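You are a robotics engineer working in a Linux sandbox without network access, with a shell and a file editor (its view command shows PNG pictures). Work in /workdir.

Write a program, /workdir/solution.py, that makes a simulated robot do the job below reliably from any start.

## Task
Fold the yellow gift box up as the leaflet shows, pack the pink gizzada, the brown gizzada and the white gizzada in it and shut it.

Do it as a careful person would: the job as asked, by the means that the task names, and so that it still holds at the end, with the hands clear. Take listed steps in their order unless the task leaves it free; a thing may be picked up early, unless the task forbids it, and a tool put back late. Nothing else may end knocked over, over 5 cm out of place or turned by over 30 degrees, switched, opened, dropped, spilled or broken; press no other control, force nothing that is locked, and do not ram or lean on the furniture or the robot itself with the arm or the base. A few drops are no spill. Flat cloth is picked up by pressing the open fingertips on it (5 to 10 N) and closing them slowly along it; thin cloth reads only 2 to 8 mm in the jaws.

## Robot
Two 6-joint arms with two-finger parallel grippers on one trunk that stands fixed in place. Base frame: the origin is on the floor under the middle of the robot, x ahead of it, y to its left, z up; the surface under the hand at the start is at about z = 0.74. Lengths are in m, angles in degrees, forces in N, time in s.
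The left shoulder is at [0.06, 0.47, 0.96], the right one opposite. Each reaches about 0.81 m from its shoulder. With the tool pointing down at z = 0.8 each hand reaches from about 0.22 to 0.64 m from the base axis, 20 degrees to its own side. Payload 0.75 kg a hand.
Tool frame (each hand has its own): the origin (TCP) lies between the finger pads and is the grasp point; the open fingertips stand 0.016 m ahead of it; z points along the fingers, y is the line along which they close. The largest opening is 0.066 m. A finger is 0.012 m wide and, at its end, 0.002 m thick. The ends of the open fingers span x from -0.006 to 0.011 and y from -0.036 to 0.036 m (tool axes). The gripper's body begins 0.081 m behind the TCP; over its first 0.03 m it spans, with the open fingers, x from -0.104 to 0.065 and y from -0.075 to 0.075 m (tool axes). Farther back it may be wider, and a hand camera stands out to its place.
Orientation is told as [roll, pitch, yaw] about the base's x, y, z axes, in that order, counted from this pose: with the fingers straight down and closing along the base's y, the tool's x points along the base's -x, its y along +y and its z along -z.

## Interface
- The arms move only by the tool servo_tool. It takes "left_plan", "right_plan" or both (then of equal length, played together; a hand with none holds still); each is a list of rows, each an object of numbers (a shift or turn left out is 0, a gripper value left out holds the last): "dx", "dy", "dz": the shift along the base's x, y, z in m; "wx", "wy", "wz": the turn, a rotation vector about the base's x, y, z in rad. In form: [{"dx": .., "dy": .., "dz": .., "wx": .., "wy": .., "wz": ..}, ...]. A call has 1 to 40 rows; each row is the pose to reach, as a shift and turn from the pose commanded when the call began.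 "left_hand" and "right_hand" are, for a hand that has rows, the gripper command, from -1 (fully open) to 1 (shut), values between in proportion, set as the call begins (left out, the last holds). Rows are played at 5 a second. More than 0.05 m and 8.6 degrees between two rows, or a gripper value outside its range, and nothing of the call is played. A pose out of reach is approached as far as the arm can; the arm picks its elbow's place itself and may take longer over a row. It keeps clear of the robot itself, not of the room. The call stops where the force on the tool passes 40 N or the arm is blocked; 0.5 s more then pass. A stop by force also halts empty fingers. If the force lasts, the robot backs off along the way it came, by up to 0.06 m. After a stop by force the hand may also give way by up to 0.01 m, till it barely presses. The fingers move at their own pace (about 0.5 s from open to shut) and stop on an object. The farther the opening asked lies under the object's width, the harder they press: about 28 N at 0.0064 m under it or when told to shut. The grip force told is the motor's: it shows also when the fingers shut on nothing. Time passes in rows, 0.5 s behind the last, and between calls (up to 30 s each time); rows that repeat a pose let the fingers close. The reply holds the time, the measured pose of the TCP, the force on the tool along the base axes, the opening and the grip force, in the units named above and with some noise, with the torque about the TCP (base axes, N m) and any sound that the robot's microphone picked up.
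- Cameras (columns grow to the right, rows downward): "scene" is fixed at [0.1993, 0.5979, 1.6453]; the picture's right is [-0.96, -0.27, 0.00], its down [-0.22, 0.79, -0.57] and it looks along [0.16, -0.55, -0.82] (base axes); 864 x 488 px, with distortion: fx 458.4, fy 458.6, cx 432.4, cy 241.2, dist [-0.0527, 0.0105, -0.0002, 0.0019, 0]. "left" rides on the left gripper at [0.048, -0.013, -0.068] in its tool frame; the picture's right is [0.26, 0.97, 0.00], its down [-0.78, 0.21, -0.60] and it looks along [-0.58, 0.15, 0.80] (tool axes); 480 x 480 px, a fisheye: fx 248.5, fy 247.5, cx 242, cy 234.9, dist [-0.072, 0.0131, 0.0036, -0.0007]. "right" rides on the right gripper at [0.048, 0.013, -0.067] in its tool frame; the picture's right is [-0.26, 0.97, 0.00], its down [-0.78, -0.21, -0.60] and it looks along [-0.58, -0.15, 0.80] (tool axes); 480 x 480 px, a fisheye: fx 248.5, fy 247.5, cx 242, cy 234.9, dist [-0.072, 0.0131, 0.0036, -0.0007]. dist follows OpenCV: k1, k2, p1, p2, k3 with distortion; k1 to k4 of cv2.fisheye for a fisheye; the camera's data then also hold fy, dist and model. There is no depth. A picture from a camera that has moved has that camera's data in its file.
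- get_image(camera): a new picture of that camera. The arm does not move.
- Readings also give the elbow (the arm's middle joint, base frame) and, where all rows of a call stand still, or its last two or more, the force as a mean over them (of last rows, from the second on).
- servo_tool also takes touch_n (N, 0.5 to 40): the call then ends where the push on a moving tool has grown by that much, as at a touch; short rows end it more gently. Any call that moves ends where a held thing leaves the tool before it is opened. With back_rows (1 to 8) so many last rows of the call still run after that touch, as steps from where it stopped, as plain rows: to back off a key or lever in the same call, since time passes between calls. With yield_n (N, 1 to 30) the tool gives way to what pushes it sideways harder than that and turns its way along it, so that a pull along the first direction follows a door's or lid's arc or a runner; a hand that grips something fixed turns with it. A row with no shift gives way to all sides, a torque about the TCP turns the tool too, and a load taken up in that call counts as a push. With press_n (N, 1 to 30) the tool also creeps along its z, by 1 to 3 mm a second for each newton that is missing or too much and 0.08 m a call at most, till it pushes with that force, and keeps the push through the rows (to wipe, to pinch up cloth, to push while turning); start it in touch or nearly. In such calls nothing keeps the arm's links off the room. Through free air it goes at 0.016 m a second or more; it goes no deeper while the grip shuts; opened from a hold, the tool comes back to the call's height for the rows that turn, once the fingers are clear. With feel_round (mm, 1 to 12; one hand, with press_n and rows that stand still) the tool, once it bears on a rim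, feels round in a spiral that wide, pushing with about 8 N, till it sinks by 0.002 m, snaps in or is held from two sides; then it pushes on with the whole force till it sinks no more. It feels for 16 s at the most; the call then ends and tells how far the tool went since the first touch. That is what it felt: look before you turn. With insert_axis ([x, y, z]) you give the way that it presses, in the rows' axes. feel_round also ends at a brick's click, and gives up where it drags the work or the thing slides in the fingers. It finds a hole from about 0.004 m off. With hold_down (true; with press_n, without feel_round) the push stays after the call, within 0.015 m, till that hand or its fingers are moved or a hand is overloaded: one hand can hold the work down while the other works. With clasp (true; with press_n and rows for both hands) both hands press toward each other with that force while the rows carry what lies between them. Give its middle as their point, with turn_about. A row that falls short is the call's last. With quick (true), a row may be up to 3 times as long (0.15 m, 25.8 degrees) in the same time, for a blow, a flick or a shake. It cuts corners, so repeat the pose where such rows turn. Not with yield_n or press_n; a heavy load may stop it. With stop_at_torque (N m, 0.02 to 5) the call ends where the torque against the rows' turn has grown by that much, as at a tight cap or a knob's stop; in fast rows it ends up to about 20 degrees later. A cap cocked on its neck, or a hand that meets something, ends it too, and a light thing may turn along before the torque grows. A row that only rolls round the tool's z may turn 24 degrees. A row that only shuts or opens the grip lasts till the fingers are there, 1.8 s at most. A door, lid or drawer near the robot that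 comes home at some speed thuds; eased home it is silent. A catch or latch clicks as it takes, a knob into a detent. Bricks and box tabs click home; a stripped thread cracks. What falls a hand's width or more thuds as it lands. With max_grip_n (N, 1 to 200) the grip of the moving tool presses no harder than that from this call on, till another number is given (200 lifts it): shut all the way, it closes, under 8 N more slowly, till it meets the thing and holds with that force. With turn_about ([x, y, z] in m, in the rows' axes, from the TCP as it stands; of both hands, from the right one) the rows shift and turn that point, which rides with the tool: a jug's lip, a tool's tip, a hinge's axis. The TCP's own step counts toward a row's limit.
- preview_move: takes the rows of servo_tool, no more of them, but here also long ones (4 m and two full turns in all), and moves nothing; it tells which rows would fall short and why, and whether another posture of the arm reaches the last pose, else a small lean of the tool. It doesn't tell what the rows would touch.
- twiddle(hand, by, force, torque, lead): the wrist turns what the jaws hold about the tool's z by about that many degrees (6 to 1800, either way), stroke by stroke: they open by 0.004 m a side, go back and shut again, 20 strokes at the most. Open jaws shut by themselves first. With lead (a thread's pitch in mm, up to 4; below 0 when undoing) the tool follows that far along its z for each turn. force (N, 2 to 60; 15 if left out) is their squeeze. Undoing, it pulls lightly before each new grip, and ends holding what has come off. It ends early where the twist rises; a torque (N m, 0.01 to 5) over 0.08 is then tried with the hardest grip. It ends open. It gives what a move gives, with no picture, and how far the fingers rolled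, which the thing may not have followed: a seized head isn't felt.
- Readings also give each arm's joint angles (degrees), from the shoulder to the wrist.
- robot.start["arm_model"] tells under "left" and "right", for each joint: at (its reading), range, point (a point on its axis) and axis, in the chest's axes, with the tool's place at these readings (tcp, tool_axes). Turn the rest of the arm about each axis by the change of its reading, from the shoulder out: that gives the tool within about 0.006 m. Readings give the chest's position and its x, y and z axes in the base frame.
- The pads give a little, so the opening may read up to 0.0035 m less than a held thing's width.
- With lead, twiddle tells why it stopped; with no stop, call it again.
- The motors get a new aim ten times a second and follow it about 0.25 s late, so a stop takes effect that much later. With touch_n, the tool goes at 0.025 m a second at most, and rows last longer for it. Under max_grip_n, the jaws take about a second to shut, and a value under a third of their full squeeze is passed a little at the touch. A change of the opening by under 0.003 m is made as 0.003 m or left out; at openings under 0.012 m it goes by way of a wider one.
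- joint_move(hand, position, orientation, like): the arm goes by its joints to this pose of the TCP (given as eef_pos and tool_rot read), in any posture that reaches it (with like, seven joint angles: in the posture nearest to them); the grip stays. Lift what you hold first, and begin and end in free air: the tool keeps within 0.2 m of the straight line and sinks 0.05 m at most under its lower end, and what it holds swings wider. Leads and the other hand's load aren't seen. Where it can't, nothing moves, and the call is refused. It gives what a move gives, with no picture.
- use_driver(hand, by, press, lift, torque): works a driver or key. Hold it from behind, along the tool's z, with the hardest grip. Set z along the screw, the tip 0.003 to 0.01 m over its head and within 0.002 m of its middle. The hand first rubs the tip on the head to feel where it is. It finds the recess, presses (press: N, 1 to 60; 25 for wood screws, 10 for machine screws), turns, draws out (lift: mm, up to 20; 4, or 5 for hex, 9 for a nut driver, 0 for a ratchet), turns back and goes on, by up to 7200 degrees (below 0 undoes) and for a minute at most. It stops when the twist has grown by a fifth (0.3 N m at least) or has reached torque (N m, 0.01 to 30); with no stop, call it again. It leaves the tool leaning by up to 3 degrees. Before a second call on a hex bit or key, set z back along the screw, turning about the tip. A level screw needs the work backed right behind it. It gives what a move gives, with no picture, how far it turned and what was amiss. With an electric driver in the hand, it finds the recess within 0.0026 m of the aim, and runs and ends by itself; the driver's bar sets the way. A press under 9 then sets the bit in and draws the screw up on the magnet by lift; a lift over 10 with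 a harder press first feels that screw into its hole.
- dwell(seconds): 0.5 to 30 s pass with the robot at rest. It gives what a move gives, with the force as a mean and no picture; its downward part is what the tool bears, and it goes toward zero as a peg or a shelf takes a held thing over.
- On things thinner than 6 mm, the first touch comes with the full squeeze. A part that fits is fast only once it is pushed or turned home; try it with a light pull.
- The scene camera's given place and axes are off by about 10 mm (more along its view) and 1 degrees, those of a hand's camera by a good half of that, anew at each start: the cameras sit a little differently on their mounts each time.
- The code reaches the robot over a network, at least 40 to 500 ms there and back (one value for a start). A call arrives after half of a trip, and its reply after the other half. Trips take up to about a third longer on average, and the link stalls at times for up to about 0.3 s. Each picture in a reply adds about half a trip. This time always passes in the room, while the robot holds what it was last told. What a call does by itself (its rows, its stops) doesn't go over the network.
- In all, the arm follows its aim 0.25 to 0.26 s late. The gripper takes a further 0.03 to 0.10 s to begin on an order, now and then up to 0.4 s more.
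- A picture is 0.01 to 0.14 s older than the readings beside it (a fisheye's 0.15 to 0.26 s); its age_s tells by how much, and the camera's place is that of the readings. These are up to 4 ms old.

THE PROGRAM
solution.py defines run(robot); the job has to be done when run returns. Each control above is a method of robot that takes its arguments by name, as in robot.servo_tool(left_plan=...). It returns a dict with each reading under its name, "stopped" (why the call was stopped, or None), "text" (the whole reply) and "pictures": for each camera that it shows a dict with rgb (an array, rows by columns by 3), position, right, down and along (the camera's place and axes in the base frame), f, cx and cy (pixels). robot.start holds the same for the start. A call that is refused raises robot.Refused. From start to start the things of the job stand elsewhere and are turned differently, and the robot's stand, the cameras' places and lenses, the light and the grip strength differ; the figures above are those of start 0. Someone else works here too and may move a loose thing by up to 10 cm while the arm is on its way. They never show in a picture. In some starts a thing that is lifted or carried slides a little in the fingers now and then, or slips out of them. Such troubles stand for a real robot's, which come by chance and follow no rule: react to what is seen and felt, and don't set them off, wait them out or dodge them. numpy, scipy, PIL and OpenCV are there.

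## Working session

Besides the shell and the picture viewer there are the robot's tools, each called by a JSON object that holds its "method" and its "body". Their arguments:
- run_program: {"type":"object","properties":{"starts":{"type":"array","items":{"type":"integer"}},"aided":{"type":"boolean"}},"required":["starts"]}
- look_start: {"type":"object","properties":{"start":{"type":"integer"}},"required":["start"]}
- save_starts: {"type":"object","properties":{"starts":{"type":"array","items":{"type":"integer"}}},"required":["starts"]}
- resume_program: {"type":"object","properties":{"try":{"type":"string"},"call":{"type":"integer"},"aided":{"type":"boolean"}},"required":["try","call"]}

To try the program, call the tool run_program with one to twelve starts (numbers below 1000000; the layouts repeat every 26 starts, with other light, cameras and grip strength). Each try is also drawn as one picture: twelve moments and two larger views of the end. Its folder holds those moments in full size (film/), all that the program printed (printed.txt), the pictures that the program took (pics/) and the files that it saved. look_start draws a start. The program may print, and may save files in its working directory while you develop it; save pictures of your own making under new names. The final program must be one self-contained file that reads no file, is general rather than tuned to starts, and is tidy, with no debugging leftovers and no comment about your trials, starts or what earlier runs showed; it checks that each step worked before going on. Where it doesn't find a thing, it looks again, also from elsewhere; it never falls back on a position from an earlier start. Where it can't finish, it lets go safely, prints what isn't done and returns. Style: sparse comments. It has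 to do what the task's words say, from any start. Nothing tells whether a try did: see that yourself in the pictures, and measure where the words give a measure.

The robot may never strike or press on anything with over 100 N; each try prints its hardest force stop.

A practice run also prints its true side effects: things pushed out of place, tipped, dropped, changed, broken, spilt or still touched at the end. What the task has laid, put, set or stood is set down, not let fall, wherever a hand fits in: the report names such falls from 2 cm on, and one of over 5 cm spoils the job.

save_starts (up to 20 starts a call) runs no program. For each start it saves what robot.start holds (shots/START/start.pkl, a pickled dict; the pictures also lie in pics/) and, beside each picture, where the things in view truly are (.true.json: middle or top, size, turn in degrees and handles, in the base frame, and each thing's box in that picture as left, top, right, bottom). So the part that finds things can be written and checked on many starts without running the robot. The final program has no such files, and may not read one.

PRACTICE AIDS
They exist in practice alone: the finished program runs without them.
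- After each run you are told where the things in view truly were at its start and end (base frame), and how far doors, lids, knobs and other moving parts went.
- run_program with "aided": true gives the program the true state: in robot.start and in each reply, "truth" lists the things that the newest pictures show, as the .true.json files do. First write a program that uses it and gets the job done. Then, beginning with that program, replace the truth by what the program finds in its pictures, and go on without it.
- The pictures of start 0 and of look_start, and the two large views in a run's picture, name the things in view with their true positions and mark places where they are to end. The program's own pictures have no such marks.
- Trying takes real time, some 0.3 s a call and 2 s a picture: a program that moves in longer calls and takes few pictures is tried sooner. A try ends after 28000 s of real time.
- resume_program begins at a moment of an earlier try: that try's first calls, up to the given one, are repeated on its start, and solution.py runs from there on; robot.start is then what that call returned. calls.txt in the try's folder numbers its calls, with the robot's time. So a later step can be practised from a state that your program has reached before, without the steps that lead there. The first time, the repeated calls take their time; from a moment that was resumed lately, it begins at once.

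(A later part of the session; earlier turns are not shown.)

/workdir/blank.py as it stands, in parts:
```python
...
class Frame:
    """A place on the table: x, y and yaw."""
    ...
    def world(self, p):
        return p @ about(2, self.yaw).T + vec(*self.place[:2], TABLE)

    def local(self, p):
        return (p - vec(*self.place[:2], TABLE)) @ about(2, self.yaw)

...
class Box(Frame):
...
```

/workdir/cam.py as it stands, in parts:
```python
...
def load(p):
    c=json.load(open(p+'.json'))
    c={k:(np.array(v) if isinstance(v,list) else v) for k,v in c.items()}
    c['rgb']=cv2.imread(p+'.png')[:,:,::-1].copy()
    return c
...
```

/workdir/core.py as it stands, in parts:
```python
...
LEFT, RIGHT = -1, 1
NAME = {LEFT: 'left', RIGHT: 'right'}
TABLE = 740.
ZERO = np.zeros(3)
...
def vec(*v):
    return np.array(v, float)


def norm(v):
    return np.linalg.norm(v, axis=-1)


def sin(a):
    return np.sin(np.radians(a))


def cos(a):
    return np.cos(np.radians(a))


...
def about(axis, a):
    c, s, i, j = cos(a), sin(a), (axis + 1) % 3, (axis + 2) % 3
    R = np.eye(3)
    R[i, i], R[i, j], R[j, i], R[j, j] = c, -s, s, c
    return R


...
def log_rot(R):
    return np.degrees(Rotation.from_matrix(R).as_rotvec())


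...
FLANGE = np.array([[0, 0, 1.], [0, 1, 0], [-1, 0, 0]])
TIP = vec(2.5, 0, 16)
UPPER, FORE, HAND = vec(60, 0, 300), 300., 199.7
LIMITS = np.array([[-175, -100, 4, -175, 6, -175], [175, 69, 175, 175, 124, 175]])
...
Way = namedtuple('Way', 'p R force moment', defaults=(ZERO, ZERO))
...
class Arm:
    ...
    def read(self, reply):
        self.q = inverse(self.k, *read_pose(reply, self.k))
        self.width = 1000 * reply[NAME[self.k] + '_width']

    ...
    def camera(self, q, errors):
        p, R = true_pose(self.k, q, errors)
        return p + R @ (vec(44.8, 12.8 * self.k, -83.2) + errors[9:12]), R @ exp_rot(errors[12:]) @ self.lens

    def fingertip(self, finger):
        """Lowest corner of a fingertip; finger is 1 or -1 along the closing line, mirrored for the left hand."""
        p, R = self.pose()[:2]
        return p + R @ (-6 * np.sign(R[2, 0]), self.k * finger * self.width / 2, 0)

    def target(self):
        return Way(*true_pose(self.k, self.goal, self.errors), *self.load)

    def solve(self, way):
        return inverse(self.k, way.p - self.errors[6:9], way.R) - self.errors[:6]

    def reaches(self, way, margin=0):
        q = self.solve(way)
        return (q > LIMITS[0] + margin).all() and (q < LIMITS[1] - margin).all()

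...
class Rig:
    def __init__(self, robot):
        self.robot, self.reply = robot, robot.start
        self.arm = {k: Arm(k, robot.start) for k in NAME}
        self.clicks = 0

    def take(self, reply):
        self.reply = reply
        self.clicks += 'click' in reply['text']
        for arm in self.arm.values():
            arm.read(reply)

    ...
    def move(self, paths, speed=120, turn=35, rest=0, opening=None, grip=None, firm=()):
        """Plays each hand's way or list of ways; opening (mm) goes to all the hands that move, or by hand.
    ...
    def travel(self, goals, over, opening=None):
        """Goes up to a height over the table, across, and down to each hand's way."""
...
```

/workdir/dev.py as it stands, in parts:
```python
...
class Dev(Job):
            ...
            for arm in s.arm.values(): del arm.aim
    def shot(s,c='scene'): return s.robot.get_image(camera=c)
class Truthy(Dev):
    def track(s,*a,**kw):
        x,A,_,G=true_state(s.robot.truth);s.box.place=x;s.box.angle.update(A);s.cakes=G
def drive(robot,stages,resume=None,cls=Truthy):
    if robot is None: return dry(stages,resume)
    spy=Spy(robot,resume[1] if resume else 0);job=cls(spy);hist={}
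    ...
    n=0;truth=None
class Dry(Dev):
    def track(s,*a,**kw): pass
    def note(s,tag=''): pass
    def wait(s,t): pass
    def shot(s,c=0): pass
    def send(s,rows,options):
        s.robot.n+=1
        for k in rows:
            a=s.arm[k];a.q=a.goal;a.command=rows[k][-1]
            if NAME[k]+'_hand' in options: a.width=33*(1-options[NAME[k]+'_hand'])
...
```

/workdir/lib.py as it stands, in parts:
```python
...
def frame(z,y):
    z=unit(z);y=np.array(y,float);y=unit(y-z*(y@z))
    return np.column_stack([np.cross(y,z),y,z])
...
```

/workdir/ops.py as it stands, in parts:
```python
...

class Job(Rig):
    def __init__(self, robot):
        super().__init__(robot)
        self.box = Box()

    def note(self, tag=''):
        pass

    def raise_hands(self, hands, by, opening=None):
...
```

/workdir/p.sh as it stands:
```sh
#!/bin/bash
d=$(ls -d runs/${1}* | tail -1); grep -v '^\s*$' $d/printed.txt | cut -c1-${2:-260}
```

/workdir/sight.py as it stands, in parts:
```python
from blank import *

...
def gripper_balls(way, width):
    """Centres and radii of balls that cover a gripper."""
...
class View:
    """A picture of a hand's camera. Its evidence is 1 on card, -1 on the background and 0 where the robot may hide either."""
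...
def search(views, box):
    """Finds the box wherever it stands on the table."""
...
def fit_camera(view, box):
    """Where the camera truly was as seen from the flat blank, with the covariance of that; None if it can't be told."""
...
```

View /workdir/m.png

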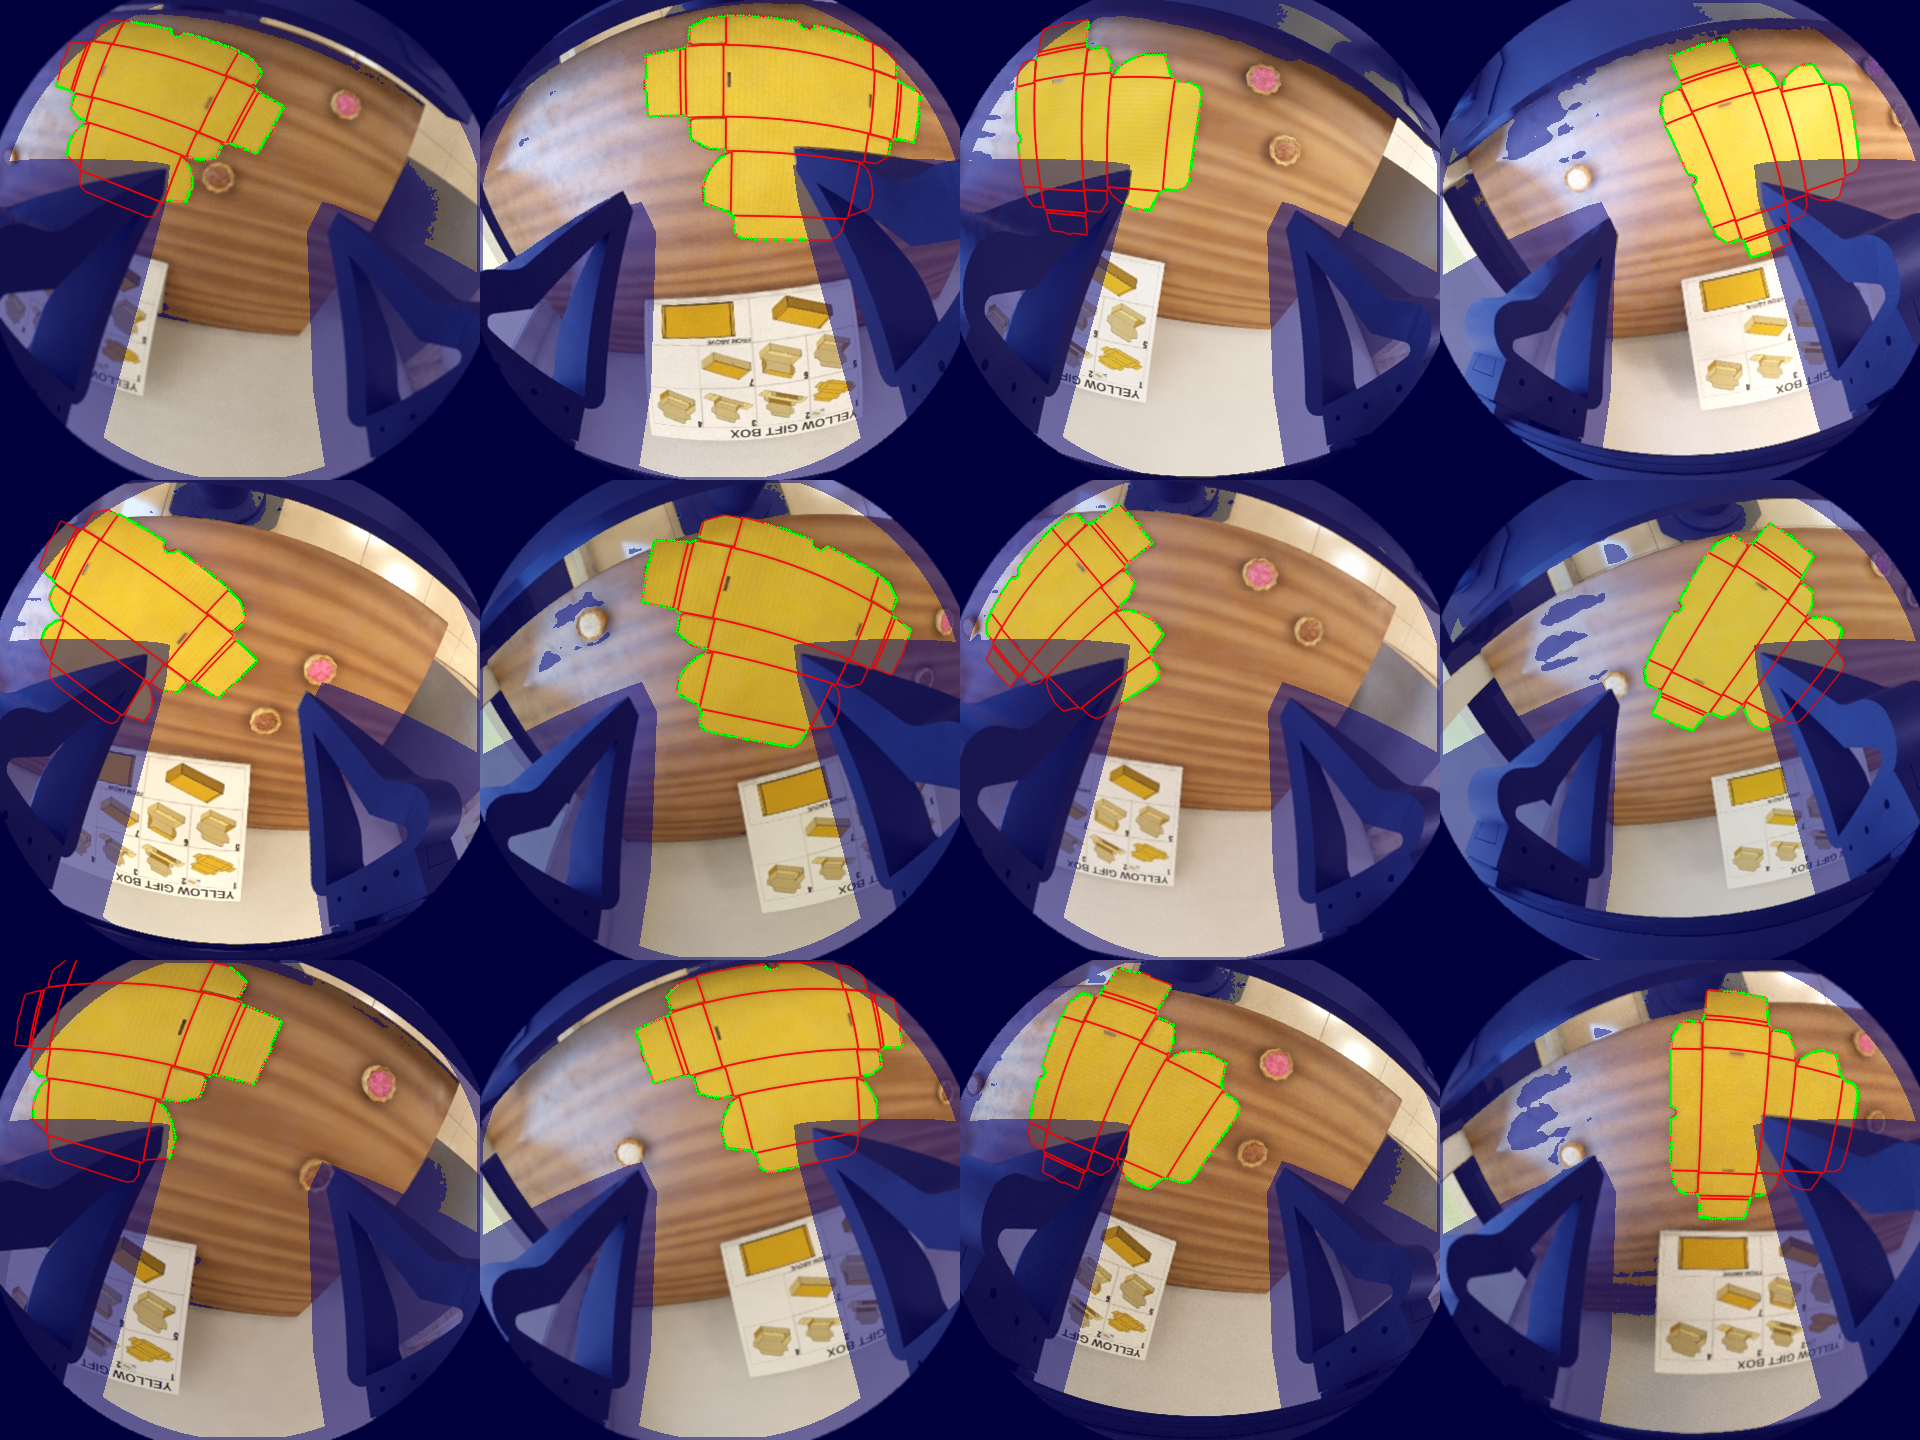

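```bash
cd /workdir && cat >> sight.py <<'E'


Sighting = namedtuple('Sighting', 'k q stay p R covariance')
ERROR_SPREAD = np.repeat([2.5, 7, 7, .6], [6, 3, 3, 3])
MODEL_SPREAD = np.repeat([.6, .1], 3)


def fit_arms(arms, sightings, places):
    """Sets the arms' errors from sightings of the blank; gives its place at each stay and how ill each sighting fits."""
    whiten = [np.linalg.inv(np.linalg.cholesky(s.covariance + np.diag(MODEL_SPREAD ** 2))) for s in sightings]

    def residuals(x):
        errors, frames = dict(zip(NAME, x[:30].reshape(2, 15))), [Frame(*place) for place in x[30:].reshape(-1, 3)]
        r = []
        for s, W in zip(sightings, whiten):
            (p, R), frame = arms[s.k].camera(s.q, errors[s.k]), frames[s.stay]
            r.append(W @ np.r_[frame.local(p) - s.p, log_rot(about(2, -frame.yaw) @ R @ s.R.T)])
        return np.r_[np.ravel(r), x[:30] / np.tile(ERROR_SPREAD, 2), (x[30:] - np.ravel(places)) / 200]
    fit = least_squares(residuals, np.r_[arms[LEFT].errors, arms[RIGHT].errors, np.ravel(places)], loss='soft_l1', f_scale=2, max_nfev=8)
    arms[LEFT].errors, arms[RIGHT].errors = fit.x[:30].reshape(2, 15)
    return list(fit.x[30:].reshape(-1, 3)), norm(fit.fun[:6 * len(sightings)].reshape(-1, 6))
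E
python3 - <<'E'
s=open('/workdir/core.py').read()
s=s.replace("p + R @ (vec(44.8, 12.8 * self.k, -83.2) + errors[9:12])","p + R @ (MOUNT * (1, self.k, 1) + errors[9:12])")
s=s.replace("TIP = vec(2.5, 0, 16)\n","TIP, MOUNT = vec(2.5, 0, 16), vec(44.8, 12.8, -83.2)\n")
open('/workdir/core.py','w').write(s)
s=open('/workdir/ops.py').read()
s=s.replace("from blank import *","from eyes import *").replace("class Job(Rig):","class Job(Eyes):").replace('''    def __init__(self, robot):
        super().__init__(robot)
        self.box = Box()

    def note(self, tag=''):
        pass

''','')
open('/workdir/ops.py','w').write(s)
E
cat > eyes.py <<'E'
from sight import *

BASE = Frame(0, 0, -90)
GAZES = ((0, 0, 15, 330), (0, 0, 50, 290), (-45, 0, 35, 290), (-90, 0, 10, 300), (-90, -30, 10, 280), (-135, -25, -15, 280),
         (0, 30, 25, 280), (0, -25, 25, 280), (45, 10, 20, 290), (90, 20, -10, 300), (90, 45, 0, 260), (90, 15, -35, 280),
         (0, 0, 62, 250), (0, 0, 25, 220))


class Eyes(Rig):
    def __init__(self, robot):
        super().__init__(robot)
        self.box = Box()
        self.sightings, self.stays = [], []

    def note(self, tag=''):
        pass

    def view(self, k):
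        self.take(self.robot.get_image(camera=NAME[k]))
        return View(self.reply['pictures'][NAME[k]], self.arm, k)

    def clearance(self, k, way, width=66):
        centres, radii = gripper_balls(way, width)
        x, z = centres[:, 0], centres[:, 2]
        return (np.minimum(np.maximum(x - 195, z - 890), 590 + .3 * (z - TABLE) - x) - radii).min()

    def gaze(self, k, target, facing, tilt, lean, distance):
        """A way from which the hand's camera sees target, drawn in toward the shoulder where it must be."""
        R = BASE.way(k, ZERO, facing, tilt, lean).R
        off = np.interp(R[2, 2], (-.85, -.5), (12, -3))
        p = target - R @ (distance * vec(-sin(off), 0, cos(off)) + MOUNT * (1, k, 1))
        for x, y in sorted(np.mgrid[-90:91:30, 0:151:30].reshape(2, -1).T, key=norm):
            way = Way(p + (x, -k * y, 0), R)
            if self.arm[k].reaches(way, 9) and self.clearance(k, way) > 20:
                return way

    def stand_by(self, hands):
        self.travel({k: BASE.way(k, (380, 370, 190), 0, 0, 25) for k in hands}, 150, opening=66)

    def settled_view(self, k):
        self.move({k: self.arm[k].target()})
        return self.view(k)

    def find_blank(self):
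        self.travel({k: BASE.way(k, (150, 400, 240), 0, 0, 22) for k in NAME}, 240, opening=66)
        self.box = search([self.settled_view(k) for k in NAME], self.box)

    def sight_blank(self, gazes):
        self.stays.append(self.box.place)
        for k in NAME:
            self.stand_by([-k])
            for gaze in gazes:
                way = self.gaze(k, self.box.world(vec(0, 40, 0)), *gaze)
                if way is None:
                    print('no gaze', k, gaze)
                    continue
                self.travel({k: way}, 0)
                view = self.settled_view(k)
                fit = fit_camera(view, self.box)
                if fit:
                    self.sightings.append(Sighting(k, view.q, len(self.stays) - 1, *fit))
                else:
                    print('no fit', k, gaze)
            self.stand_by([k])
        self.stays, misfits = fit_arms(self.arm, self.sightings, self.stays)
        self.box.place = self.stays[-1]
        print(misfits.round(1), [a.errors.round(1) for a in self.arm.values()])
E
python3 - <<'E'
s=open('/workdir/dev.py').read()
s=s.replace('''    def shot(s,c='scene'): return s.robot.get_image(camera=c)
''','''    def shot(s,c='scene'): return s.robot.get_image(camera=c)
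    def view(s,k):
        v=super().view(k)
        pickle.dump(dict(k=k,n=s.robot.n,picture=v.picture,arms=s.arm,box=s.box,truth=s.robot.truth),open(f'view{s.robot.n:03d}.pkl','wb'))
        return v
''')
s=s.replace("class Dry(Dev):\n","class Dry(Dev):\n    def view(s,k): pass\n")
open('/workdir/dev.py','w').write(s)
E
cat > solution.py <<'E'
import sys; sys.path.insert(0,'/workdir')
from dev import *
def touches(j):
    T=[];c=j.box.world(vec(0,40,0))
    for k in NAME:
        for dx,dy,f,t,l in ((0,60,0,0,7),(-40,60,0,0,40),(40,70,0,0,55),(0,70,90,20,-10),(-30,60,-90,-20,10)):
            w=lambda z,F=0: Frame(*c[:2],-90).way(k,(dy,dx,z),f,t,l,force=(0,0,-F))
            if not j.arm[k].reaches(w(30),5) or j.clearance(k,w(3),0)<0: continue
            j.travel({k:w(30)},60,opening=0);j.move({k:[w(10),w(3),w(3,6)]},speed=30,rest=2)
            z=min(j.arm[k].fingertip(s)[2] for s in(-1,1))-TABLE;T.append((k,j.arm[k].q,j.arm[k].width));print('touch',k,f,t,l,round(z,1))
            j.move({k:[w(3),w(30)]})
        j.stand_by([k])
    pickle.dump(T,open('touch.pkl','wb'))
def run(robot): drive(robot,['j.find_blank(),j.note()','j.sight_blank(GAZES),j.note()',touches],cls=Dev)
E
python3 - <<'E'
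import pickle
from dev import *
s=pickle.load(open('shots/22/start.pkl','rb'))
class R: start=s;n=0;truth=None
for c in ((337,-35),(290,-130),(500,105)):
  j=Dry(R())
  j.travel({k: BASE.way(k, (150, 400, 240), 0, 0, 22) for k in NAME}, 240, opening=66)
  for k in NAME:
    j.stand_by([-k])
    for g in GAZES:
        w=j.gaze(k,vec(*c,740),*g)
        if w is None: print('none',c,k,g);continue
        if c[0]==337 and k==1: print(g,w.p.round(),j.arm[k].solve(w).round())
        try: j.travel({k:w},0)
        except Trouble as e: print(c,g,e)
    j.stand_by([k])
E
```

```text
(0, 0, 15, 330) [ 350. -120.  965.] [ 46.  12.  91.  11.  67. -48.]
(0, 0, 50, 290) [ 350. -174.  895.] [  24.    9.  126.   72.   47. -119.]
(-45, 0, 35, 290) [ 289. -131.  900.] [ 61.  -1. 129. -26.  20.  38.]
(-90, 0, 10, 300) [283. -48. 944.] [66. 22. 79. -9. 75. 68.]
(-90, -30, 10, 280) [ 291. -139.  894.] [ 49.  -0. 127.  27.  25.  30.]
(-135, -25, -15, 280) [ 298. -125.  905.] [ 48.   3. 120.  25.  34.  71.]
(0, 30, 25, 280) [ 321. -117.  898.] [ 58.   3. 126. -35.  17.  -8.]
(0, -25, 25, 280) [ 421. -123.  889.] [ 30.  37.  71.  34.  81. -62.]
(45, 10, 20, 290) [ 382. -107.  923.] [  40.   22.   87.   23.   66. -106.]
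(90, 20, -10, 300) [318. -95. 942.] [  54.    7.  105.    4.   46. -126.]
(90, 45, 0, 260) [ 319. -150.  873.] [ 33.   9. 129.  72.  38. 155.]
(90, 15, -35, 280) [287. -64. 897.] [ 74.  14. 111. -48.  42. -68.]
(0, 0, 62, 250) [ 350. -155.  869.] [  23.   19.  128.   93.   54. -142.]
(0, 0, 25, 220) [350. -92. 859.] [ 45.  20. 103.  27.  42. -63.]
none (290, -130) -1 (0, 30, 25, 280)
none (290, -130) -1 (90, 15, -35, 280)
none (290, -130) 1 (0, 30, 25, 280)
none (290, -130) 1 (90, 15, -35, 280)
```

{"method": "run_program", "body": {"starts": [22,5,12,16], "aided": true}}

```text
start 22: the program crashed; ended at 6 s after 5 calls; force stops 0; side effects: none; picture: runs/060_start22/film.png
truly, at the start (base frame, m): yellow gift box middle [0.337, -0.035, 0.741], turned -88.0 degrees; pink gizzada middle [0.285, 0.345, 0.749], turned -114.0 degrees; yellow gift box inside top [0.341, -0.035, 0.743], turned -88.0 degrees; brown gizzada middle [0.434, 0.212, 0.749], turned -131.0 degrees; white gizzada middle [0.42, -0.29, 0.749], turned 139.0 degrees; yellow gift box right outer wall middle [0.341, -0.167, 0.741], turned to -0.0 degrees (shut 90.0, open 0.0); yellow gift box right front ear middle [0.267, -0.165, 0.741], turned to -0.0 degrees (shut 90.0, open 0.0); yellow gift box right wall top middle [0.342, -0.195, 0.741], turned to 0.0 degrees (shut 90.0, open 0.0); yellow gift box left inner wall middle [0.33, 0.151, 0.741], turned to 0.0 degrees (shut 90.0, open 0.0); yellow gift box right inner wall middle [0.343, -0.221, 0.741], turned to 0.0 degrees (shut 90.0, open 0.0); yellow gift box left wall top middle [0.331, 0.125, 0.741], turned to 0.0 degrees (shut 90.0, open 0.0); yellow gift box right back ear middle [0.415, -0.159, 0.741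], turned to 0.0 degrees (shut 90.0, open 0.0); yellow gift box front wall middle [0.261, -0.038, 0.741], turned to 0.0 degrees (shut 90.0, open 0.0); yellow gift box left back ear middle [0.406, 0.095, 0.741], turned to 0.0 degrees (shut 90.0, open 0.0); yellow gift box left outer wall middle [0.332, 0.098, 0.741], turned to -0.0 degrees (shut 90.0, open 0.0); yellow gift box back wall middle [0.412, -0.032, 0.741], turned to -0.0 degrees (shut 90.0, open 0.0)
truly, at the end (base frame, m): yellow gift box middle [0.337, -0.035, 0.741], turned -88.0 degrees; pink gizzada middle [0.285, 0.345, 0.749], turned -114.0 degrees; yellow gift box inside top [0.341, -0.035, 0.743], turned -88.0 degrees; brown gizzada middle [0.434, 0.212, 0.749], turned -131.0 degrees; white gizzada middle [0.42, -0.29, 0.749], turned 139.0 degrees; yellow gift box left back ear middle [0.406, 0.095, 0.741], turned to 0.0 degrees (shut 90.0, open 0.0); yellow gift box left inner wall middle [0.33, 0.151, 0.741], turned to 0.0 degrees (shut 90.0, open 0.0); yellow gift box left wall top middle [0.331, 0.125, 0.741], turned to 0.0 degrees (shut 90.0, open 0.0); yellow gift box right back ear middle [0.415, -0.159, 0.741], turned to 0.0 degrees (shut 90.0, open 0.0); yellow gift box left outer wall middle [0.332, 0.098, 0.741], turned to -0.0 degrees (shut 90.0, open 0.0); yellow gift box right outer wall middle [0.341, -0.167, 0.741], turned to -0.0 degrees (shut 90.0, open 0.0); yellow gift box left lid wing middle [0.483, 0.085, 0.741], turned to 0.0 degrees (shut 90.0, open 0.0); yellow gift box right wall top middle [0.342, -0.195, 0.741], turned to 0.0 degrees (shut 90.0, open 0.0); yellow gift box right lid wing middle [0.491, -0.143, 0.741], turned to 0.0 degrees (shut 90.0, open 0.0);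 yellow gift box right inner wall middle [0.343, -0.221, 0.741], turned to 0.0 degrees (shut 90.0, open 0.0); yellow gift box back wall middle [0.412, -0.032, 0.741], turned to -0.0 degrees (shut 90.0, open 0.0)
truly, parts that move: yellow gift box right outer wall turns from 90 (shut) to 0 (open) degrees: -0 at the start, -0 to -0 on the way, -0 at the end; yellow gift box right front ear turns from 90 (shut) to 0 (open) degrees: -0 at the start, -0 to -0 on the way, -0 at the end; yellow gift box right wall top turns from 90 (shut) to 0 (open) degrees: 0 at the start, 0 to 0 on the way, 0 at the end; yellow gift box left inner wall turns from 90 (shut) to 0 (open) degrees: 0 at the start, 0 to 0 on the way, 0 at the end; yellow gift box right inner wall turns from 90 (shut) to 0 (open) degrees: 0 at the start, 0 to 0 on the way, 0 at the end; yellow gift box left wall top turns from 90 (shut) to 0 (open) degrees: 0 at the start, 0 to 0 on the way, 0 at the end; yellow gift box right back ear turns from 90 (shut) to 0 (open) degrees: 0 at the start, 0 to 0 on the way, 0 at the end; yellow gift box front wall turns from 90 (shut) to 0 (open) degrees: 0 at the start, 0 to 0 on the way, 0 at the end
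                                                                                                                                                                                                                           
Traceback (most recent call last):
  File "/workdir/dev.py", line 115, in drive
    eval(st,dict(globals(),j=job)) if isinstance(st,str) else st(job)
    ~~~~^^^^^^^^^^^^^^^^^^^^^^^^^^
  File "<string>", line 1, in <module>
  File "/workdir/eyes.py", line 46, in find_blank
    self.box = search([self.settled_view(k) for k in NAME], self.box)
                       ~~~~~~~~~~~~~~~~~^^^
  File "/workdir/eyes.py", line 42, in settled_view
    return self.view(k)
           ~~~~~~~~~^^^
  File "/workdir/dev.py", line 96, in view
    v=super().view(k)
  File "/workdir/eyes.py", line 19, in view
    self.take(self.robot.get_image(camera=NAME[k]))
    ~~~~~~~~~^^^^^^^^^^^^^^^^^^^^^^^^^^^^^^^^^^^^^^
  File "/workdir/core.py", line 204, in take
    arm.read(reply)
    ~~~~~~~~^^^^^^^
  File "/workdir/core.py", line 136, in read
    self.q = inverse(self.k, *read_pose(reply, self.k))
                              ~~~~~~~~~^^^^^^^^^^^^^^^
  File "/workdir/core.py", line 112, in read_pose
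    R = Rotation.from_euler('xyz', reply[NAME[k] + '_tool_rot'], degrees=True).as_matrix() @ DOWN
                                   ~~~~~^^^^^^^^^^^^^^^^^^^^^^^
KeyError: 'left_tool_rot'

During handling of the above exception, another exception occurred:

Traceback (most recent call last):
  File "solution.py", line 14, in run
    def run(robot): drive(robot,['j.find_blank(),j.note()','j.sight_blank(GAZES),j.note()',touches],cls=Dev)
                    ~~~~~^^^^^^^^^^^^^^^^^^^^^^^^^^^^^^^^^^^^^^^^^^^^^^^^^^^^^^^^^^^^^^^^^^^^^^^^^^^^^^^^^^^
  File "/workdir/dev.py", line 118, in drive
    except Exception: print(traceback.format_exc()[-900:]);job.note('exc')
                                                           ~~~~~~~~^^^^^^^
  File "/workdir/dev.py", line 51, in note
    o+=f' | {NAME[k][0]} {p.round().astype(int)} e{e.round().astype(int)} w{a.width:.0f} g{s.reply[NAME[k]+"_finger_force"]:.0f}'
                                                                                           ~~~~~~~^^^^^^^^^^^^^^^^^^^^^^^^^
KeyError: 'left_finger_force'

start 5: the program crashed; ended at 6 s after 5 calls; force stops 0; side effects: none; picture: runs/060_start5/film.png
truly, at the start (base frame, m): yellow gift box middle [0.358, -0.045, 0.741], turned -96.0 degrees; pink gizzada middle [0.639, 0.155, 0.749], turned -47.0 degrees; yellow gift box inside top [0.362, -0.046, 0.743], turned -96.0 degrees; brown gizzada middle [0.51, 0.246, 0.749], turned -167.0 degrees; white gizzada middle [0.548, -0.268, 0.749], turned 155.0 degrees; yellow gift box left wall top middle [0.373, 0.114, 0.741], turned to 0.0 degrees (shut 90.0, open 0.0); yellow gift box left front ear middle [0.296, 0.088, 0.741], turned to -0.0 degrees (shut 90.0, open 0.0); yellow gift box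 left outer wall middle [0.371, 0.087, 0.741], turned to -0.0 degrees (shut 90.0, open 0.0); yellow gift box left inner wall middle [0.376, 0.14, 0.741], turned to 0.0 degrees (shut 90.0, open 0.0); yellow gift box right outer wall middle [0.345, -0.177, 0.741], turned to -0.0 degrees (shut 90.0, open 0.0); yellow gift box right front ear middle [0.272, -0.164, 0.741], turned to -0.0 degrees (shut 90.0, open 0.0); yellow gift box right wall top middle [0.343, -0.204, 0.741], turned to 0.0 degrees (shut 90.0, open 0.0); yellow gift box right inner wall middle [0.34, -0.231, 0.741], turned to 0.0 degrees (shut 90.0, open 0.0); yellow gift box right back ear middle [0.42, -0.179, 0.741], turned to 0.0 degrees (shut 90.0, open 0.0); yellow gift box front wall middle [0.283, -0.038, 0.741], turned to 0.0 degrees (shut 90.0, open 0.0); yellow gift box left back ear middle [0.444, 0.074, 0.741], turned to 0.0 degrees (shut 90.0, open 0.0)
truly, at the end (base frame, m): yellow gift box middle [0.358, -0.045, 0.741], turned -96.0 degrees; pink gizzada middle [0.639, 0.155, 0.749], turned -47.0 degrees; yellow gift box inside top [0.362, -0.046, 0.743], turned -96.0 degrees; brown gizzada middle [0.51, 0.246, 0.749], turned -167.0 degrees; white gizzada middle [0.548, -0.268, 0.749], turned 155.0 degrees; yellow gift box left inner wall middle [0.376, 0.14, 0.741], turned to 0.0 degrees (shut 90.0, open 0.0); yellow gift box left wall top middle [0.373, 0.114, 0.741], turned to 0.0 degrees (shut 90.0, open 0.0); yellow gift box right back ear middle [0.42, -0.179, 0.741], turned to 0.0 degrees (shut 90.0, open 0.0); yellow gift box left outer wall middle [0.371, 0.087, 0.741], turned to -0.0 degrees (shut 90.0, open 0.0); yellow gift box right outer wall middle [0.345, -0.177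, 0.741], turned to -0.0 degrees (shut 90.0, open 0.0); yellow gift box left back ear middle [0.444, 0.074, 0.741], turned to 0.0 degrees (shut 90.0, open 0.0); yellow gift box right wall top middle [0.343, -0.204, 0.741], turned to 0.0 degrees (shut 90.0, open 0.0); yellow gift box right lid wing middle [0.497, -0.173, 0.741], turned to 0.0 degrees (shut 90.0, open 0.0); yellow gift box right inner wall middle [0.34, -0.231, 0.741], turned to 0.0 degrees (shut 90.0, open 0.0); yellow gift box back wall middle [0.433, -0.052, 0.741], turned to -0.0 degrees (shut 90.0, open 0.0); yellow gift box left front ear middle [0.296, 0.088, 0.741], turned to -0.0 degrees (shut 90.0, open 0.0)
truly, parts that move: yellow gift box left wall top turns from 90 (shut) to 0 (open) degrees: 0 at the start, 0 to 0 on the way, 0 at the end; yellow gift box left front ear turns from 90 (shut) to 0 (open) degrees: -0 at the start, -0 to -0 on the way, -0 at the end; yellow gift box left outer wall turns from 90 (shut) to 0 (open) degrees: -0 at the start, -0 to -0 on the way, -0 at the end; yellow gift box left inner wall turns from 90 (shut) to 0 (open) degrees: 0 at the start, 0 to 0 on the way, 0 at the end; yellow gift box right outer wall turns from 90 (shut) to 0 (open) degrees: -0 at the start, -0 to -0 on the way, -0 at the end; yellow gift box right front ear turns from 90 (shut) to 0 (open) degrees: -0 at the start, -0 to -0 on the way, -0 at the end; yellow gift box right wall top turns from 90 (shut) to 0 (open) degrees: 0 at the start, 0 to 0 on the way, 0 at the end; yellow gift box right inner wall turns from 90 (shut) to 0 (open) degrees: 0 at the start, 0 to 0 on the way, 0 at the end
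                                                                                                                                                                                                                           
Traceback (most recent call last):
  File "/workdir/dev.py", line 115, in drive
    eval(st,dict(globals(),j=job)) if isinstance(st,str) else st(job)
    ~~~~^^^^^^^^^^^^^^^^^^^^^^^^^^
  File "<string>", line 1, in <module>
  File "/workdir/eyes.py", line 46, in find_blank
    self.box = search([self.settled_view(k) for k in NAME], self.box)
                       ~~~~~~~~~~~~~~~~~^^^
  File "/workdir/eyes.py", line 42, in settled_view
    return self.view(k)
           ~~~~~~~~~^^^
  File "/workdir/dev.py", line 96, in view
    v=super().view(k)
  File "/workdir/eyes.py", line 19, in view
    self.take(self.robot.get_image(camera=NAME[k]))
    ~~~~~~~~~^^^^^^^^^^^^^^^^^^^^^^^^^^^^^^^^^^^^^^
  File "/workdir/core.py", line 204, in take
    arm.read(reply)
    ~~~~~~~~^^^^^^^
  File "/workdir/core.py", line 136, in read
    self.q = inverse(self.k, *read_pose(reply, self.k))
                              ~~~~~~~~~^^^^^^^^^^^^^^^
  File "/workdir/core.py", line 112, in read_pose
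    R = Rotation.from_euler('xyz', reply[NAME[k] + '_tool_rot'], degrees=True).as_matrix() @ DOWN
                                   ~~~~~^^^^^^^^^^^^^^^^^^^^^^^
KeyError: 'left_tool_rot'

During handling of the above exception, another exception occurred:

Traceback (most recent call last):
  File "solution.py", line 14, in run
    def run(robot): drive(robot,['j.find_blank(),j.note()','j.sight_blank(GAZES),j.note()',touches],cls=Dev)
                    ~~~~~^^^^^^^^^^^^^^^^^^^^^^^^^^^^^^^^^^^^^^^^^^^^^^^^^^^^^^^^^^^^^^^^^^^^^^^^^^^^^^^^^^^
  File "/workdir/dev.py", line 118, in drive
    except Exception: print(traceback.format_exc()[-900:]);job.note('exc')
                                                           ~~~~~~~~^^^^^^^
  File "/workdir/dev.py", line 51, in note
    o+=f' | {NAME[k][0]} {p.round().astype(int)} e{e.round().astype(int)} w{a.width:.0f} g{s.reply[NAME[k]+"_finger_force"]:.0f}'
                                                                                           ~~~~~~~^^^^^^^^^^^^^^^^^^^^^^^^^
KeyError: 'left_finger_force'

start 12: the program crashed; ended at 7 s after 5 calls; force stops 0; side effects: none; picture: runs/060_start12/film.png
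truly, at the start (base frame, m): yellow gift box middle [0.445, 0.056, 0.741], turned 93.0 degrees; pink gizzada middle [0.34, 0.317, 0.749], turned 93.0 degrees; yellow gift box inside top [0.441, 0.055, 0.743], turned 93.0 degrees; brown gizzada middle [0.634, 0.149, 0.749], turned -64.0 degrees; white gizzada middle [0.48, -0.264, 0.749], turned -46.0 degrees; yellow gift box right lid wing middle [0.288, 0.161, 0.741], turned to 0.0 degrees (shut 90.0, open 0.0); yellow gift box right back ear middle [0.364, 0.178, 0.741], turned to 0.0 degrees (shut 90.0, open 0.0); yellow gift box lid middle [0.296, 0.047, 0.741], turned to -0.0 degrees (shut 90.0, open 0.0); yellow gift box back wall middle [0.369, 0.051, 0.741], turned to -0.0 degrees (shut 90.0, open 0.0); yellow gift box right outer wall middle [0.437, 0.188, 0.741], turned to -0.0 degrees (shut 90.0, open 0.0); yellow gift box left lid wing middle [0.301, -0.067, 0.741], turned to 0.0 degrees (shut 90.0, open 0.0); yellow gift box right wall top middle [0.436, 0.215, 0.741], turned to 0.0 degrees (shut 90.0, open 0.0); yellow gift box tuck flap middle [0.225, 0.043, 0.741], turned to -0.0 degrees (shut 90.0, open 0.0); yellow gift box right inner wall middle [0.434, 0.242, 0.741], turned to 0.0 degrees (shut 90.0, open 0.0); yellow gift box left back ear middle [0.378, -0.075, 0.741], turned to 0.0 degrees (shut 90.0, open 0.0); yellow gift box right front ear middle [0.512, 0.186, 0.741], turned to -0.0 degrees (shut 90.0, open 0.0)
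truly, at the end (base frame, m): yellow gift box middle [0.445, 0.056, 0.741], turned 93.0 degrees; pink gizzada middle [0.34, 0.317, 0.749], turned 93.0 degrees; yellow gift box inside top [0.441, 0.055, 0.743], turned 93.0 degrees; brown gizzada middle [0.634, 0.149, 0.749], turned -64.0 degrees; white gizzada middle [0.48, -0.264, 0.749], turned -46.0 degrees; yellow gift box left inner wall middle [0.455, -0.131, 0.741], turned to 0.0 degrees (shut 90.0, open 0.0); yellow gift box left wall top middle [0.454, -0.104, 0.741], turned to 0.0 degrees (shut 90.0, open 0.0); yellow gift box right back ear middle [0.364, 0.178, 0.741], turned to 0.0 degrees (shut 90.0, open 0.0); yellow gift box right outer wall middle [0.437, 0.188, 0.741], turned to -0.0 degrees (shut 90.0, open 0.0); yellow gift box left back ear middle [0.378, -0.075, 0.741], turned to 0.0 degrees (shut 90.0, open 0.0); yellow gift box left outer wall middle [0.452, -0.077, 0.741], turned to -0.0 degrees (shut 90.0, open 0.0); yellow gift box right wall top middle [0.436, 0.215, 0.741], turned to 0.0 degrees (shut 90.0, open 0.0); yellow gift box right inner wall middle [0.434, 0.242, 0.741], turned to 0.0 degrees (shut 90.0, open 0.0); yellow gift box back wall middle [0.369, 0.051, 0.741], turned to -0.0 degrees (shut 90.0, open 0.0); yellow gift box right lid wing middle [0.288, 0.161, 0.741], turned to 0.0 degrees (shut 90.0, open 0.0); yellow gift box right front ear middle [0.512, 0.186, 0.741], turned to -0.0 degrees (shut 90.0, open 0.0)
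truly, parts that move: yellow gift box right lid wing turns from 90 (shut) to 0 (open) degrees: 0 at the start, 0 to 0 on the way, 0 at the end; yellow gift box right back ear turns from 90 (shut) to 0 (open) degrees: 0 at the start, 0 to 0 on the way, 0 at the end; yellow gift box lid turns from 90 (shut) to 0 (open) degrees: -0 at the start, -0 to -0 on the way, -0 at the end; yellow gift box back wall turns from 90 (shut) to 0 (open) degrees: -0 at the start, -0 to -0 on the way, -0 at the end; yellow gift box right outer wall turns from 90 (shut) to 0 (open) degrees: -0 at the start, -0 to -0 on the way, -0 at the end; yellow gift box left lid wing turns from 90 (shut) to 0 (open) degrees: 0 at the start, 0 to 0 on the way, 0 at the end; yellow gift box right wall top turns from 90 (shut) to 0 (open) degrees: 0 at the start, 0 to 0 on the way, 0 at the end; yellow gift box tuck flap turns from 90 (shut) to 0 (open) degrees: -0 at the start, -0 to -0 on the way, -0 at the end
                                                                                                                                                                                                                           
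Traceback (most recent call last):
  File "/workdir/dev.py", line 115, in drive
    eval(st,dict(globals(),j=job)) if isinstance(st,str) else st(job)
    ~~~~^^^^^^^^^^^^^^^^^^^^^^^^^^
  File "<string>", line 1, in <module>
  File "/workdir/eyes.py", line 46, in find_blank
    self.box = search([self.settled_view(k) for k in NAME], self.box)
                       ~~~~~~~~~~~~~~~~~^^^
  File "/workdir/eyes.py", line 42, in settled_view
    return self.view(k)
           ~~~~~~~~~^^^
  File "/workdir/dev.py", line 96, in view
    v=super().view(k)
  File "/workdir/eyes.py", line 19, in view
    self.take(self.robot.get_image(camera=NAME[k]))
    ~~~~~~~~~^^^^^^^^^^^^^^^^^^^^^^^^^^^^^^^^^^^^^^
  File "/workdir/core.py", line 204, in take
    arm.read(reply)
    ~~~~~~~~^^^^^^^
  File "/workdir/core.py", line 136, in read
    self.q = inverse(self.k, *read_pose(reply, self.k))
                              ~~~~~~~~~^^^^^^^^^^^^^^^
  File "/workdir/core.py", line 112, in read_pose
    R = Rotation.from_euler('xyz', reply[NAME[k] + '_tool_rot'], degrees=True).as_matrix() @ DOWN
                                   ~~~~~^^^^^^^^^^^^^^^^^^^^^^^
KeyError: 'left_tool_rot'

During handling of the above exception, another exception occurred:

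Traceback (most recent call last):
  File "solution.py", line 14, in run
    def run(robot): drive(robot,['j.find_blank(),j.note()','j.sight_blank(GAZES),j.note()',touches],cls=Dev)
                    ~~~~~^^^^^^^^^^^^^^^^^^^^^^^^^^^^^^^^^^^^^^^^^^^^^^^^^^^^^^^^^^^^^^^^^^^^^^^^^^^^^^^^^^^
  File "/workdir/dev.py", line 118, in drive
    except Exception: print(traceback.format_exc()[-900:]);job.note('exc')
                                                           ~~~~~~~~^^^^^^^
  File "/workdir/dev.py", line 51, in note
    o+=f' | {NAME[k][0]} {p.round().astype(int)} e{e.round().astype(int)} w{a.width:.0f} g{s.reply[NAME[k]+"_finger_force"]:.0f}'
                                                                                           ~~~~~~~^^^^^^^^^^^^^^^^^^^^^^^^^
KeyError: 'left_finger_force'

start 16: the program crashed; ended at 6 s after 5 calls; force stops 0; side effects: none; picture: runs/060_start16/film.png
truly, at the start (base frame, m): yellow gift box middle [0.365, 0.013, 0.741], turned 136.0 degrees; pink gizzada middle [0.465, 0.203, 0.749], turned 1.0 degrees; yellow gift box inside top [0.362, 0.011, 0.743], turned 136.0 degrees; brown gizzada middle [0.505, 0.32, 0.749], turned -68.0 degrees; white gizzada middle [0.356, -0.292, 0.749], turned -32.0 degrees; yellow gift box right front ear middle [0.326, 0.155, 0.741], turned to -0.0 degrees (shut 90.0, open 0.0); yellow gift box right wall top middle [0.251, 0.125, 0.741], turned to -0.0 degrees (shut 90.0, open 0.0); yellow gift box left lid wing middle [0.341, -0.174, 0.741], turned to 0.0 degrees (shut 90.0, open 0.0); yellow gift box right inner wall middle [0.232, 0.144, 0.741], turned to -0.0 degrees (shut 90.0, open 0.0); yellow gift box right outer wall middle [0.271, 0.106, 0.741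], turned to -0.0 degrees (shut 90.0, open 0.0); yellow gift box left back ear middle [0.404, -0.129, 0.741], turned to 0.0 degrees (shut 90.0, open 0.0); yellow gift box lid middle [0.26, -0.093, 0.741], turned to -0.0 degrees (shut 90.0, open 0.0); yellow gift box back wall middle [0.312, -0.041, 0.741], turned to -0.0 degrees (shut 90.0, open 0.0); yellow gift box front wall middle [0.418, 0.067, 0.741], turned to 0.0 degrees (shut 90.0, open 0.0); yellow gift box tuck flap middle [0.211, -0.143, 0.741], turned to 0.0 degrees (shut 90.0, open 0.0); yellow gift box left outer wall middle [0.46, -0.079, 0.741], turned to -0.0 degrees (shut 90.0, open 0.0)
truly, at the end (base frame, m): yellow gift box middle [0.365, 0.013, 0.741], turned 136.0 degrees; pink gizzada middle [0.465, 0.203, 0.749], turned 1.0 degrees; yellow gift box inside top [0.362, 0.011, 0.743], turned 136.0 degrees; brown gizzada middle [0.505, 0.32, 0.749], turned -68.0 degrees; white gizzada middle [0.356, -0.292, 0.749], turned -32.0 degrees; yellow gift box left back ear middle [0.404, -0.129, 0.741], turned to 0.0 degrees (shut 90.0, open 0.0); yellow gift box left lid wing middle [0.341, -0.174, 0.741], turned to 0.0 degrees (shut 90.0, open 0.0); yellow gift box right front ear middle [0.326, 0.155, 0.741], turned to -0.0 degrees (shut 90.0, open 0.0); yellow gift box front wall middle [0.418, 0.067, 0.741], turned to 0.0 degrees (shut 90.0, open 0.0); yellow gift box left outer wall middle [0.46, -0.079, 0.741], turned to -0.0 degrees (shut 90.0, open 0.0); yellow gift box left wall top middle [0.479, -0.099, 0.741], turned to -0.0 degrees (shut 90.0, open 0.0); yellow gift box left inner wall middle [0.498, -0.117, 0.741], turned to -0.0 degrees (shut 90.0, open 0.0); yellow gift box right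 outer wall middle [0.271, 0.106, 0.741], turned to -0.0 degrees (shut 90.0, open 0.0); yellow gift box back wall middle [0.312, -0.041, 0.741], turned to -0.0 degrees (shut 90.0, open 0.0); yellow gift box right wall top middle [0.251, 0.125, 0.741], turned to -0.0 degrees (shut 90.0, open 0.0); yellow gift box lid middle [0.26, -0.093, 0.741], turned to -0.0 degrees (shut 90.0, open 0.0)
truly, parts that move: yellow gift box right front ear turns from 90 (shut) to 0 (open) degrees: -0 at the start, -0 to -0 on the way, -0 at the end; yellow gift box right wall top turns from 90 (shut) to 0 (open) degrees: -0 at the start, -0 to -0 on the way, -0 at the end; yellow gift box left lid wing turns from 90 (shut) to 0 (open) degrees: 0 at the start, 0 to 0 on the way, 0 at the end; yellow gift box right inner wall turns from 90 (shut) to 0 (open) degrees: -0 at the start, -0 to -0 on the way, -0 at the end; yellow gift box right outer wall turns from 90 (shut) to 0 (open) degrees: -0 at the start, -0 to -0 on the way, -0 at the end; yellow gift box left back ear turns from 90 (shut) to 0 (open) degrees: 0 at the start, 0 to 0 on the way, 0 at the end; yellow gift box lid turns from 90 (shut) to 0 (open) degrees: -0 at the start, -0 to -0 on the way, -0 at the end; yellow gift box back wall turns from 90 (shut) to 0 (open) degrees: -0 at the start, -0 to -0 on the way, -0 at the end
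                                                                                                                                                                                                                           
Traceback (most recent call last):
  File "/workdir/dev.py", line 115, in drive
    eval(st,dict(globals(),j=job)) if isinstance(st,str) else st(job)
    ~~~~^^^^^^^^^^^^^^^^^^^^^^^^^^
  File "<string>", line 1, in <module>
  File "/workdir/eyes.py", line 46, in find_blank
    self.box = search([self.settled_view(k) for k in NAME], self.box)
                       ~~~~~~~~~~~~~~~~~^^^
  File "/workdir/eyes.py", line 42, in settled_view
    return self.view(k)
           ~~~~~~~~~^^^
  File "/workdir/dev.py", line 96, in view
    v=super().view(k)
  File "/workdir/eyes.py", line 19, in view
    self.take(self.robot.get_image(camera=NAME[k]))
    ~~~~~~~~~^^^^^^^^^^^^^^^^^^^^^^^^^^^^^^^^^^^^^^
  File "/workdir/core.py", line 204, in take
    arm.read(reply)
    ~~~~~~~~^^^^^^^
  File "/workdir/core.py", line 136, in read
    self.q = inverse(self.k, *read_pose(reply, self.k))
                              ~~~~~~~~~^^^^^^^^^^^^^^^
  File "/workdir/core.py", line 112, in read_pose
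    R = Rotation.from_euler('xyz', reply[NAME[k] + '_tool_rot'], degrees=True).as_matrix() @ DOWN
                                   ~~~~~^^^^^^^^^^^^^^^^^^^^^^^
KeyError: 'left_tool_rot'

During handling of the above exception, another exception occurred:

Traceback (most recent call last):
  File "solution.py", line 14, in run
    def run(robot): drive(robot,['j.find_blank(),j.note()','j.sight_blank(GAZES),j.note()',touches],cls=Dev)
                    ~~~~~^^^^^^^^^^^^^^^^^^^^^^^^^^^^^^^^^^^^^^^^^^^^^^^^^^^^^^^^^^^^^^^^^^^^^^^^^^^^^^^^^^^
  File "/workdir/dev.py", line 118, in drive
    except Exception: print(traceback.format_exc()[-900:]);job.note('exc')
                                                           ~~~~~~~~^^^^^^^
  File "/workdir/dev.py", line 51, in note
    o+=f' | {NAME[k][0]} {p.round().astype(int)} e{e.round().astype(int)} w{a.width:.0f} g{s.reply[NAME[k]+"_finger_force"]:.0f}'
                                                                                           ~~~~~~~^^^^^^^^^^^^^^^^^^^^^^^^^
KeyError: 'left_finger_force'
```

```bash
cd /workdir; for r in 060 061 062 063; do ./p.sh $r | grep -v "~"; done
```

```text
lf.box = search([self.settled_view(k) for k in NAME], self.box)
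  File "/workdir/eyes.py", line 42, in settled_view
    return self.view(k)
  File "/workdir/dev.py", line 96, in view
    v=super().view(k)
  File "/workdir/eyes.py", line 19, in view
    self.take(self.robot.get_image(camera=NAME[k]))
  File "/workdir/core.py", line 204, in take
    arm.read(reply)
  File "/workdir/core.py", line 136, in read
    self.q = inverse(self.k, *read_pose(reply, self.k))
  File "/workdir/core.py", line 112, in read_pose
    R = Rotation.from_euler('xyz', reply[NAME[k] + '_tool_rot'], degrees=True).as_matrix() @ DOWN
KeyError: 'left_tool_rot'
Traceback (most recent call last):
  File "/workdir/dev.py", line 115, in drive
    eval(st,dict(globals(),j=job)) if isinstance(st,str) else st(job)
  File "<string>", line 1, in <module>
  File "/workdir/eyes.py", line 46, in find_blank
    self.box = search([self.settled_view(k) for k in NAME], self.box)
  File "/workdir/eyes.py", line 42, in settled_view
    return self.view(k)
  File "/workdir/dev.py", line 96, in view
    v=super().view(k)
  File "/workdir/eyes.py", line 19, in view
    self.take(self.robot.get_image(camera=NAME[k]))
  File "/workdir/core.py", line 204, in take
    arm.read(reply)
  File "/workdir/core.py", line 136, in read
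    self.q = inverse(self.k, *read_pose(reply, self.k))
  File "/workdir/core.py", line 112, in read_pose
    R = Rotation.from_euler('xyz', reply[NAME[k] + '_tool_rot'], degrees=True).as_matrix() @ DOWN
KeyError: 'left_tool_rot'
During handling of the above exception, another exception occurred:
Traceback (most recent call last):
  File "solution.py", line 14, in run
    def run(robot): drive(robot,['j.find_blank(),j.note()','j.sight_blank(GAZES),j.note()',touches],cls=Dev)
  File "/workdir/dev.py", line 118, in drive
    except Exception: print(traceback.format_exc()[-900:]);job.note('exc')
  File "/workdir/dev.py", line 51, in note
    o+=f' | {NAME[k][0]} {p.round().astype(int)} e{e.round().astype(int)} w{a.width:.0f} g{s.reply[NAME[k]+"_finger_force"]:.0f}'
KeyError: 'left_finger_force'ls: cannot access 'runs/061*': No such file or directory
grep: /printed.txt: No such file or directory
ls: cannot access 'runs/062*': No such file or directory
grep: /printed.txt: No such file or directory
ls: cannot access 'runs/063*': No such file or directory
grep: /printed.txt: No such file or directory
```

```bash
cd /workdir && python3 - <<'E'
s=open('eyes.py').read()
s=s.replace('''        self.take(self.robot.get_image(camera=NAME[k]))
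        return View(self.reply['pictures'][NAME[k]], self.arm, k)''','''        return View(self.robot.get_image(camera=NAME[k])['pictures'][NAME[k]], self.arm, k)''')
open('eyes.py','w').write(s)
s=open('dev.py').read()
s=s.replace("except Exception: print(traceback.format_exc()[-900:]);job.note('exc')","""except Exception:
        print(traceback.format_exc()[-700:])
        try: job.note('exc')
        except Exception: pass""")
open('dev.py','w').write(s)
E
cat > p.sh <<'E'
#!/bin/bash
for d in runs/${1}*; do [ $(ls -d runs/${1}* | wc -l) -gt 1 ] && echo "## $d"; grep -v '^\s*$' $d/printed.txt | cut -c1-${2:-260}; done
E
```

```text
(no output)
```

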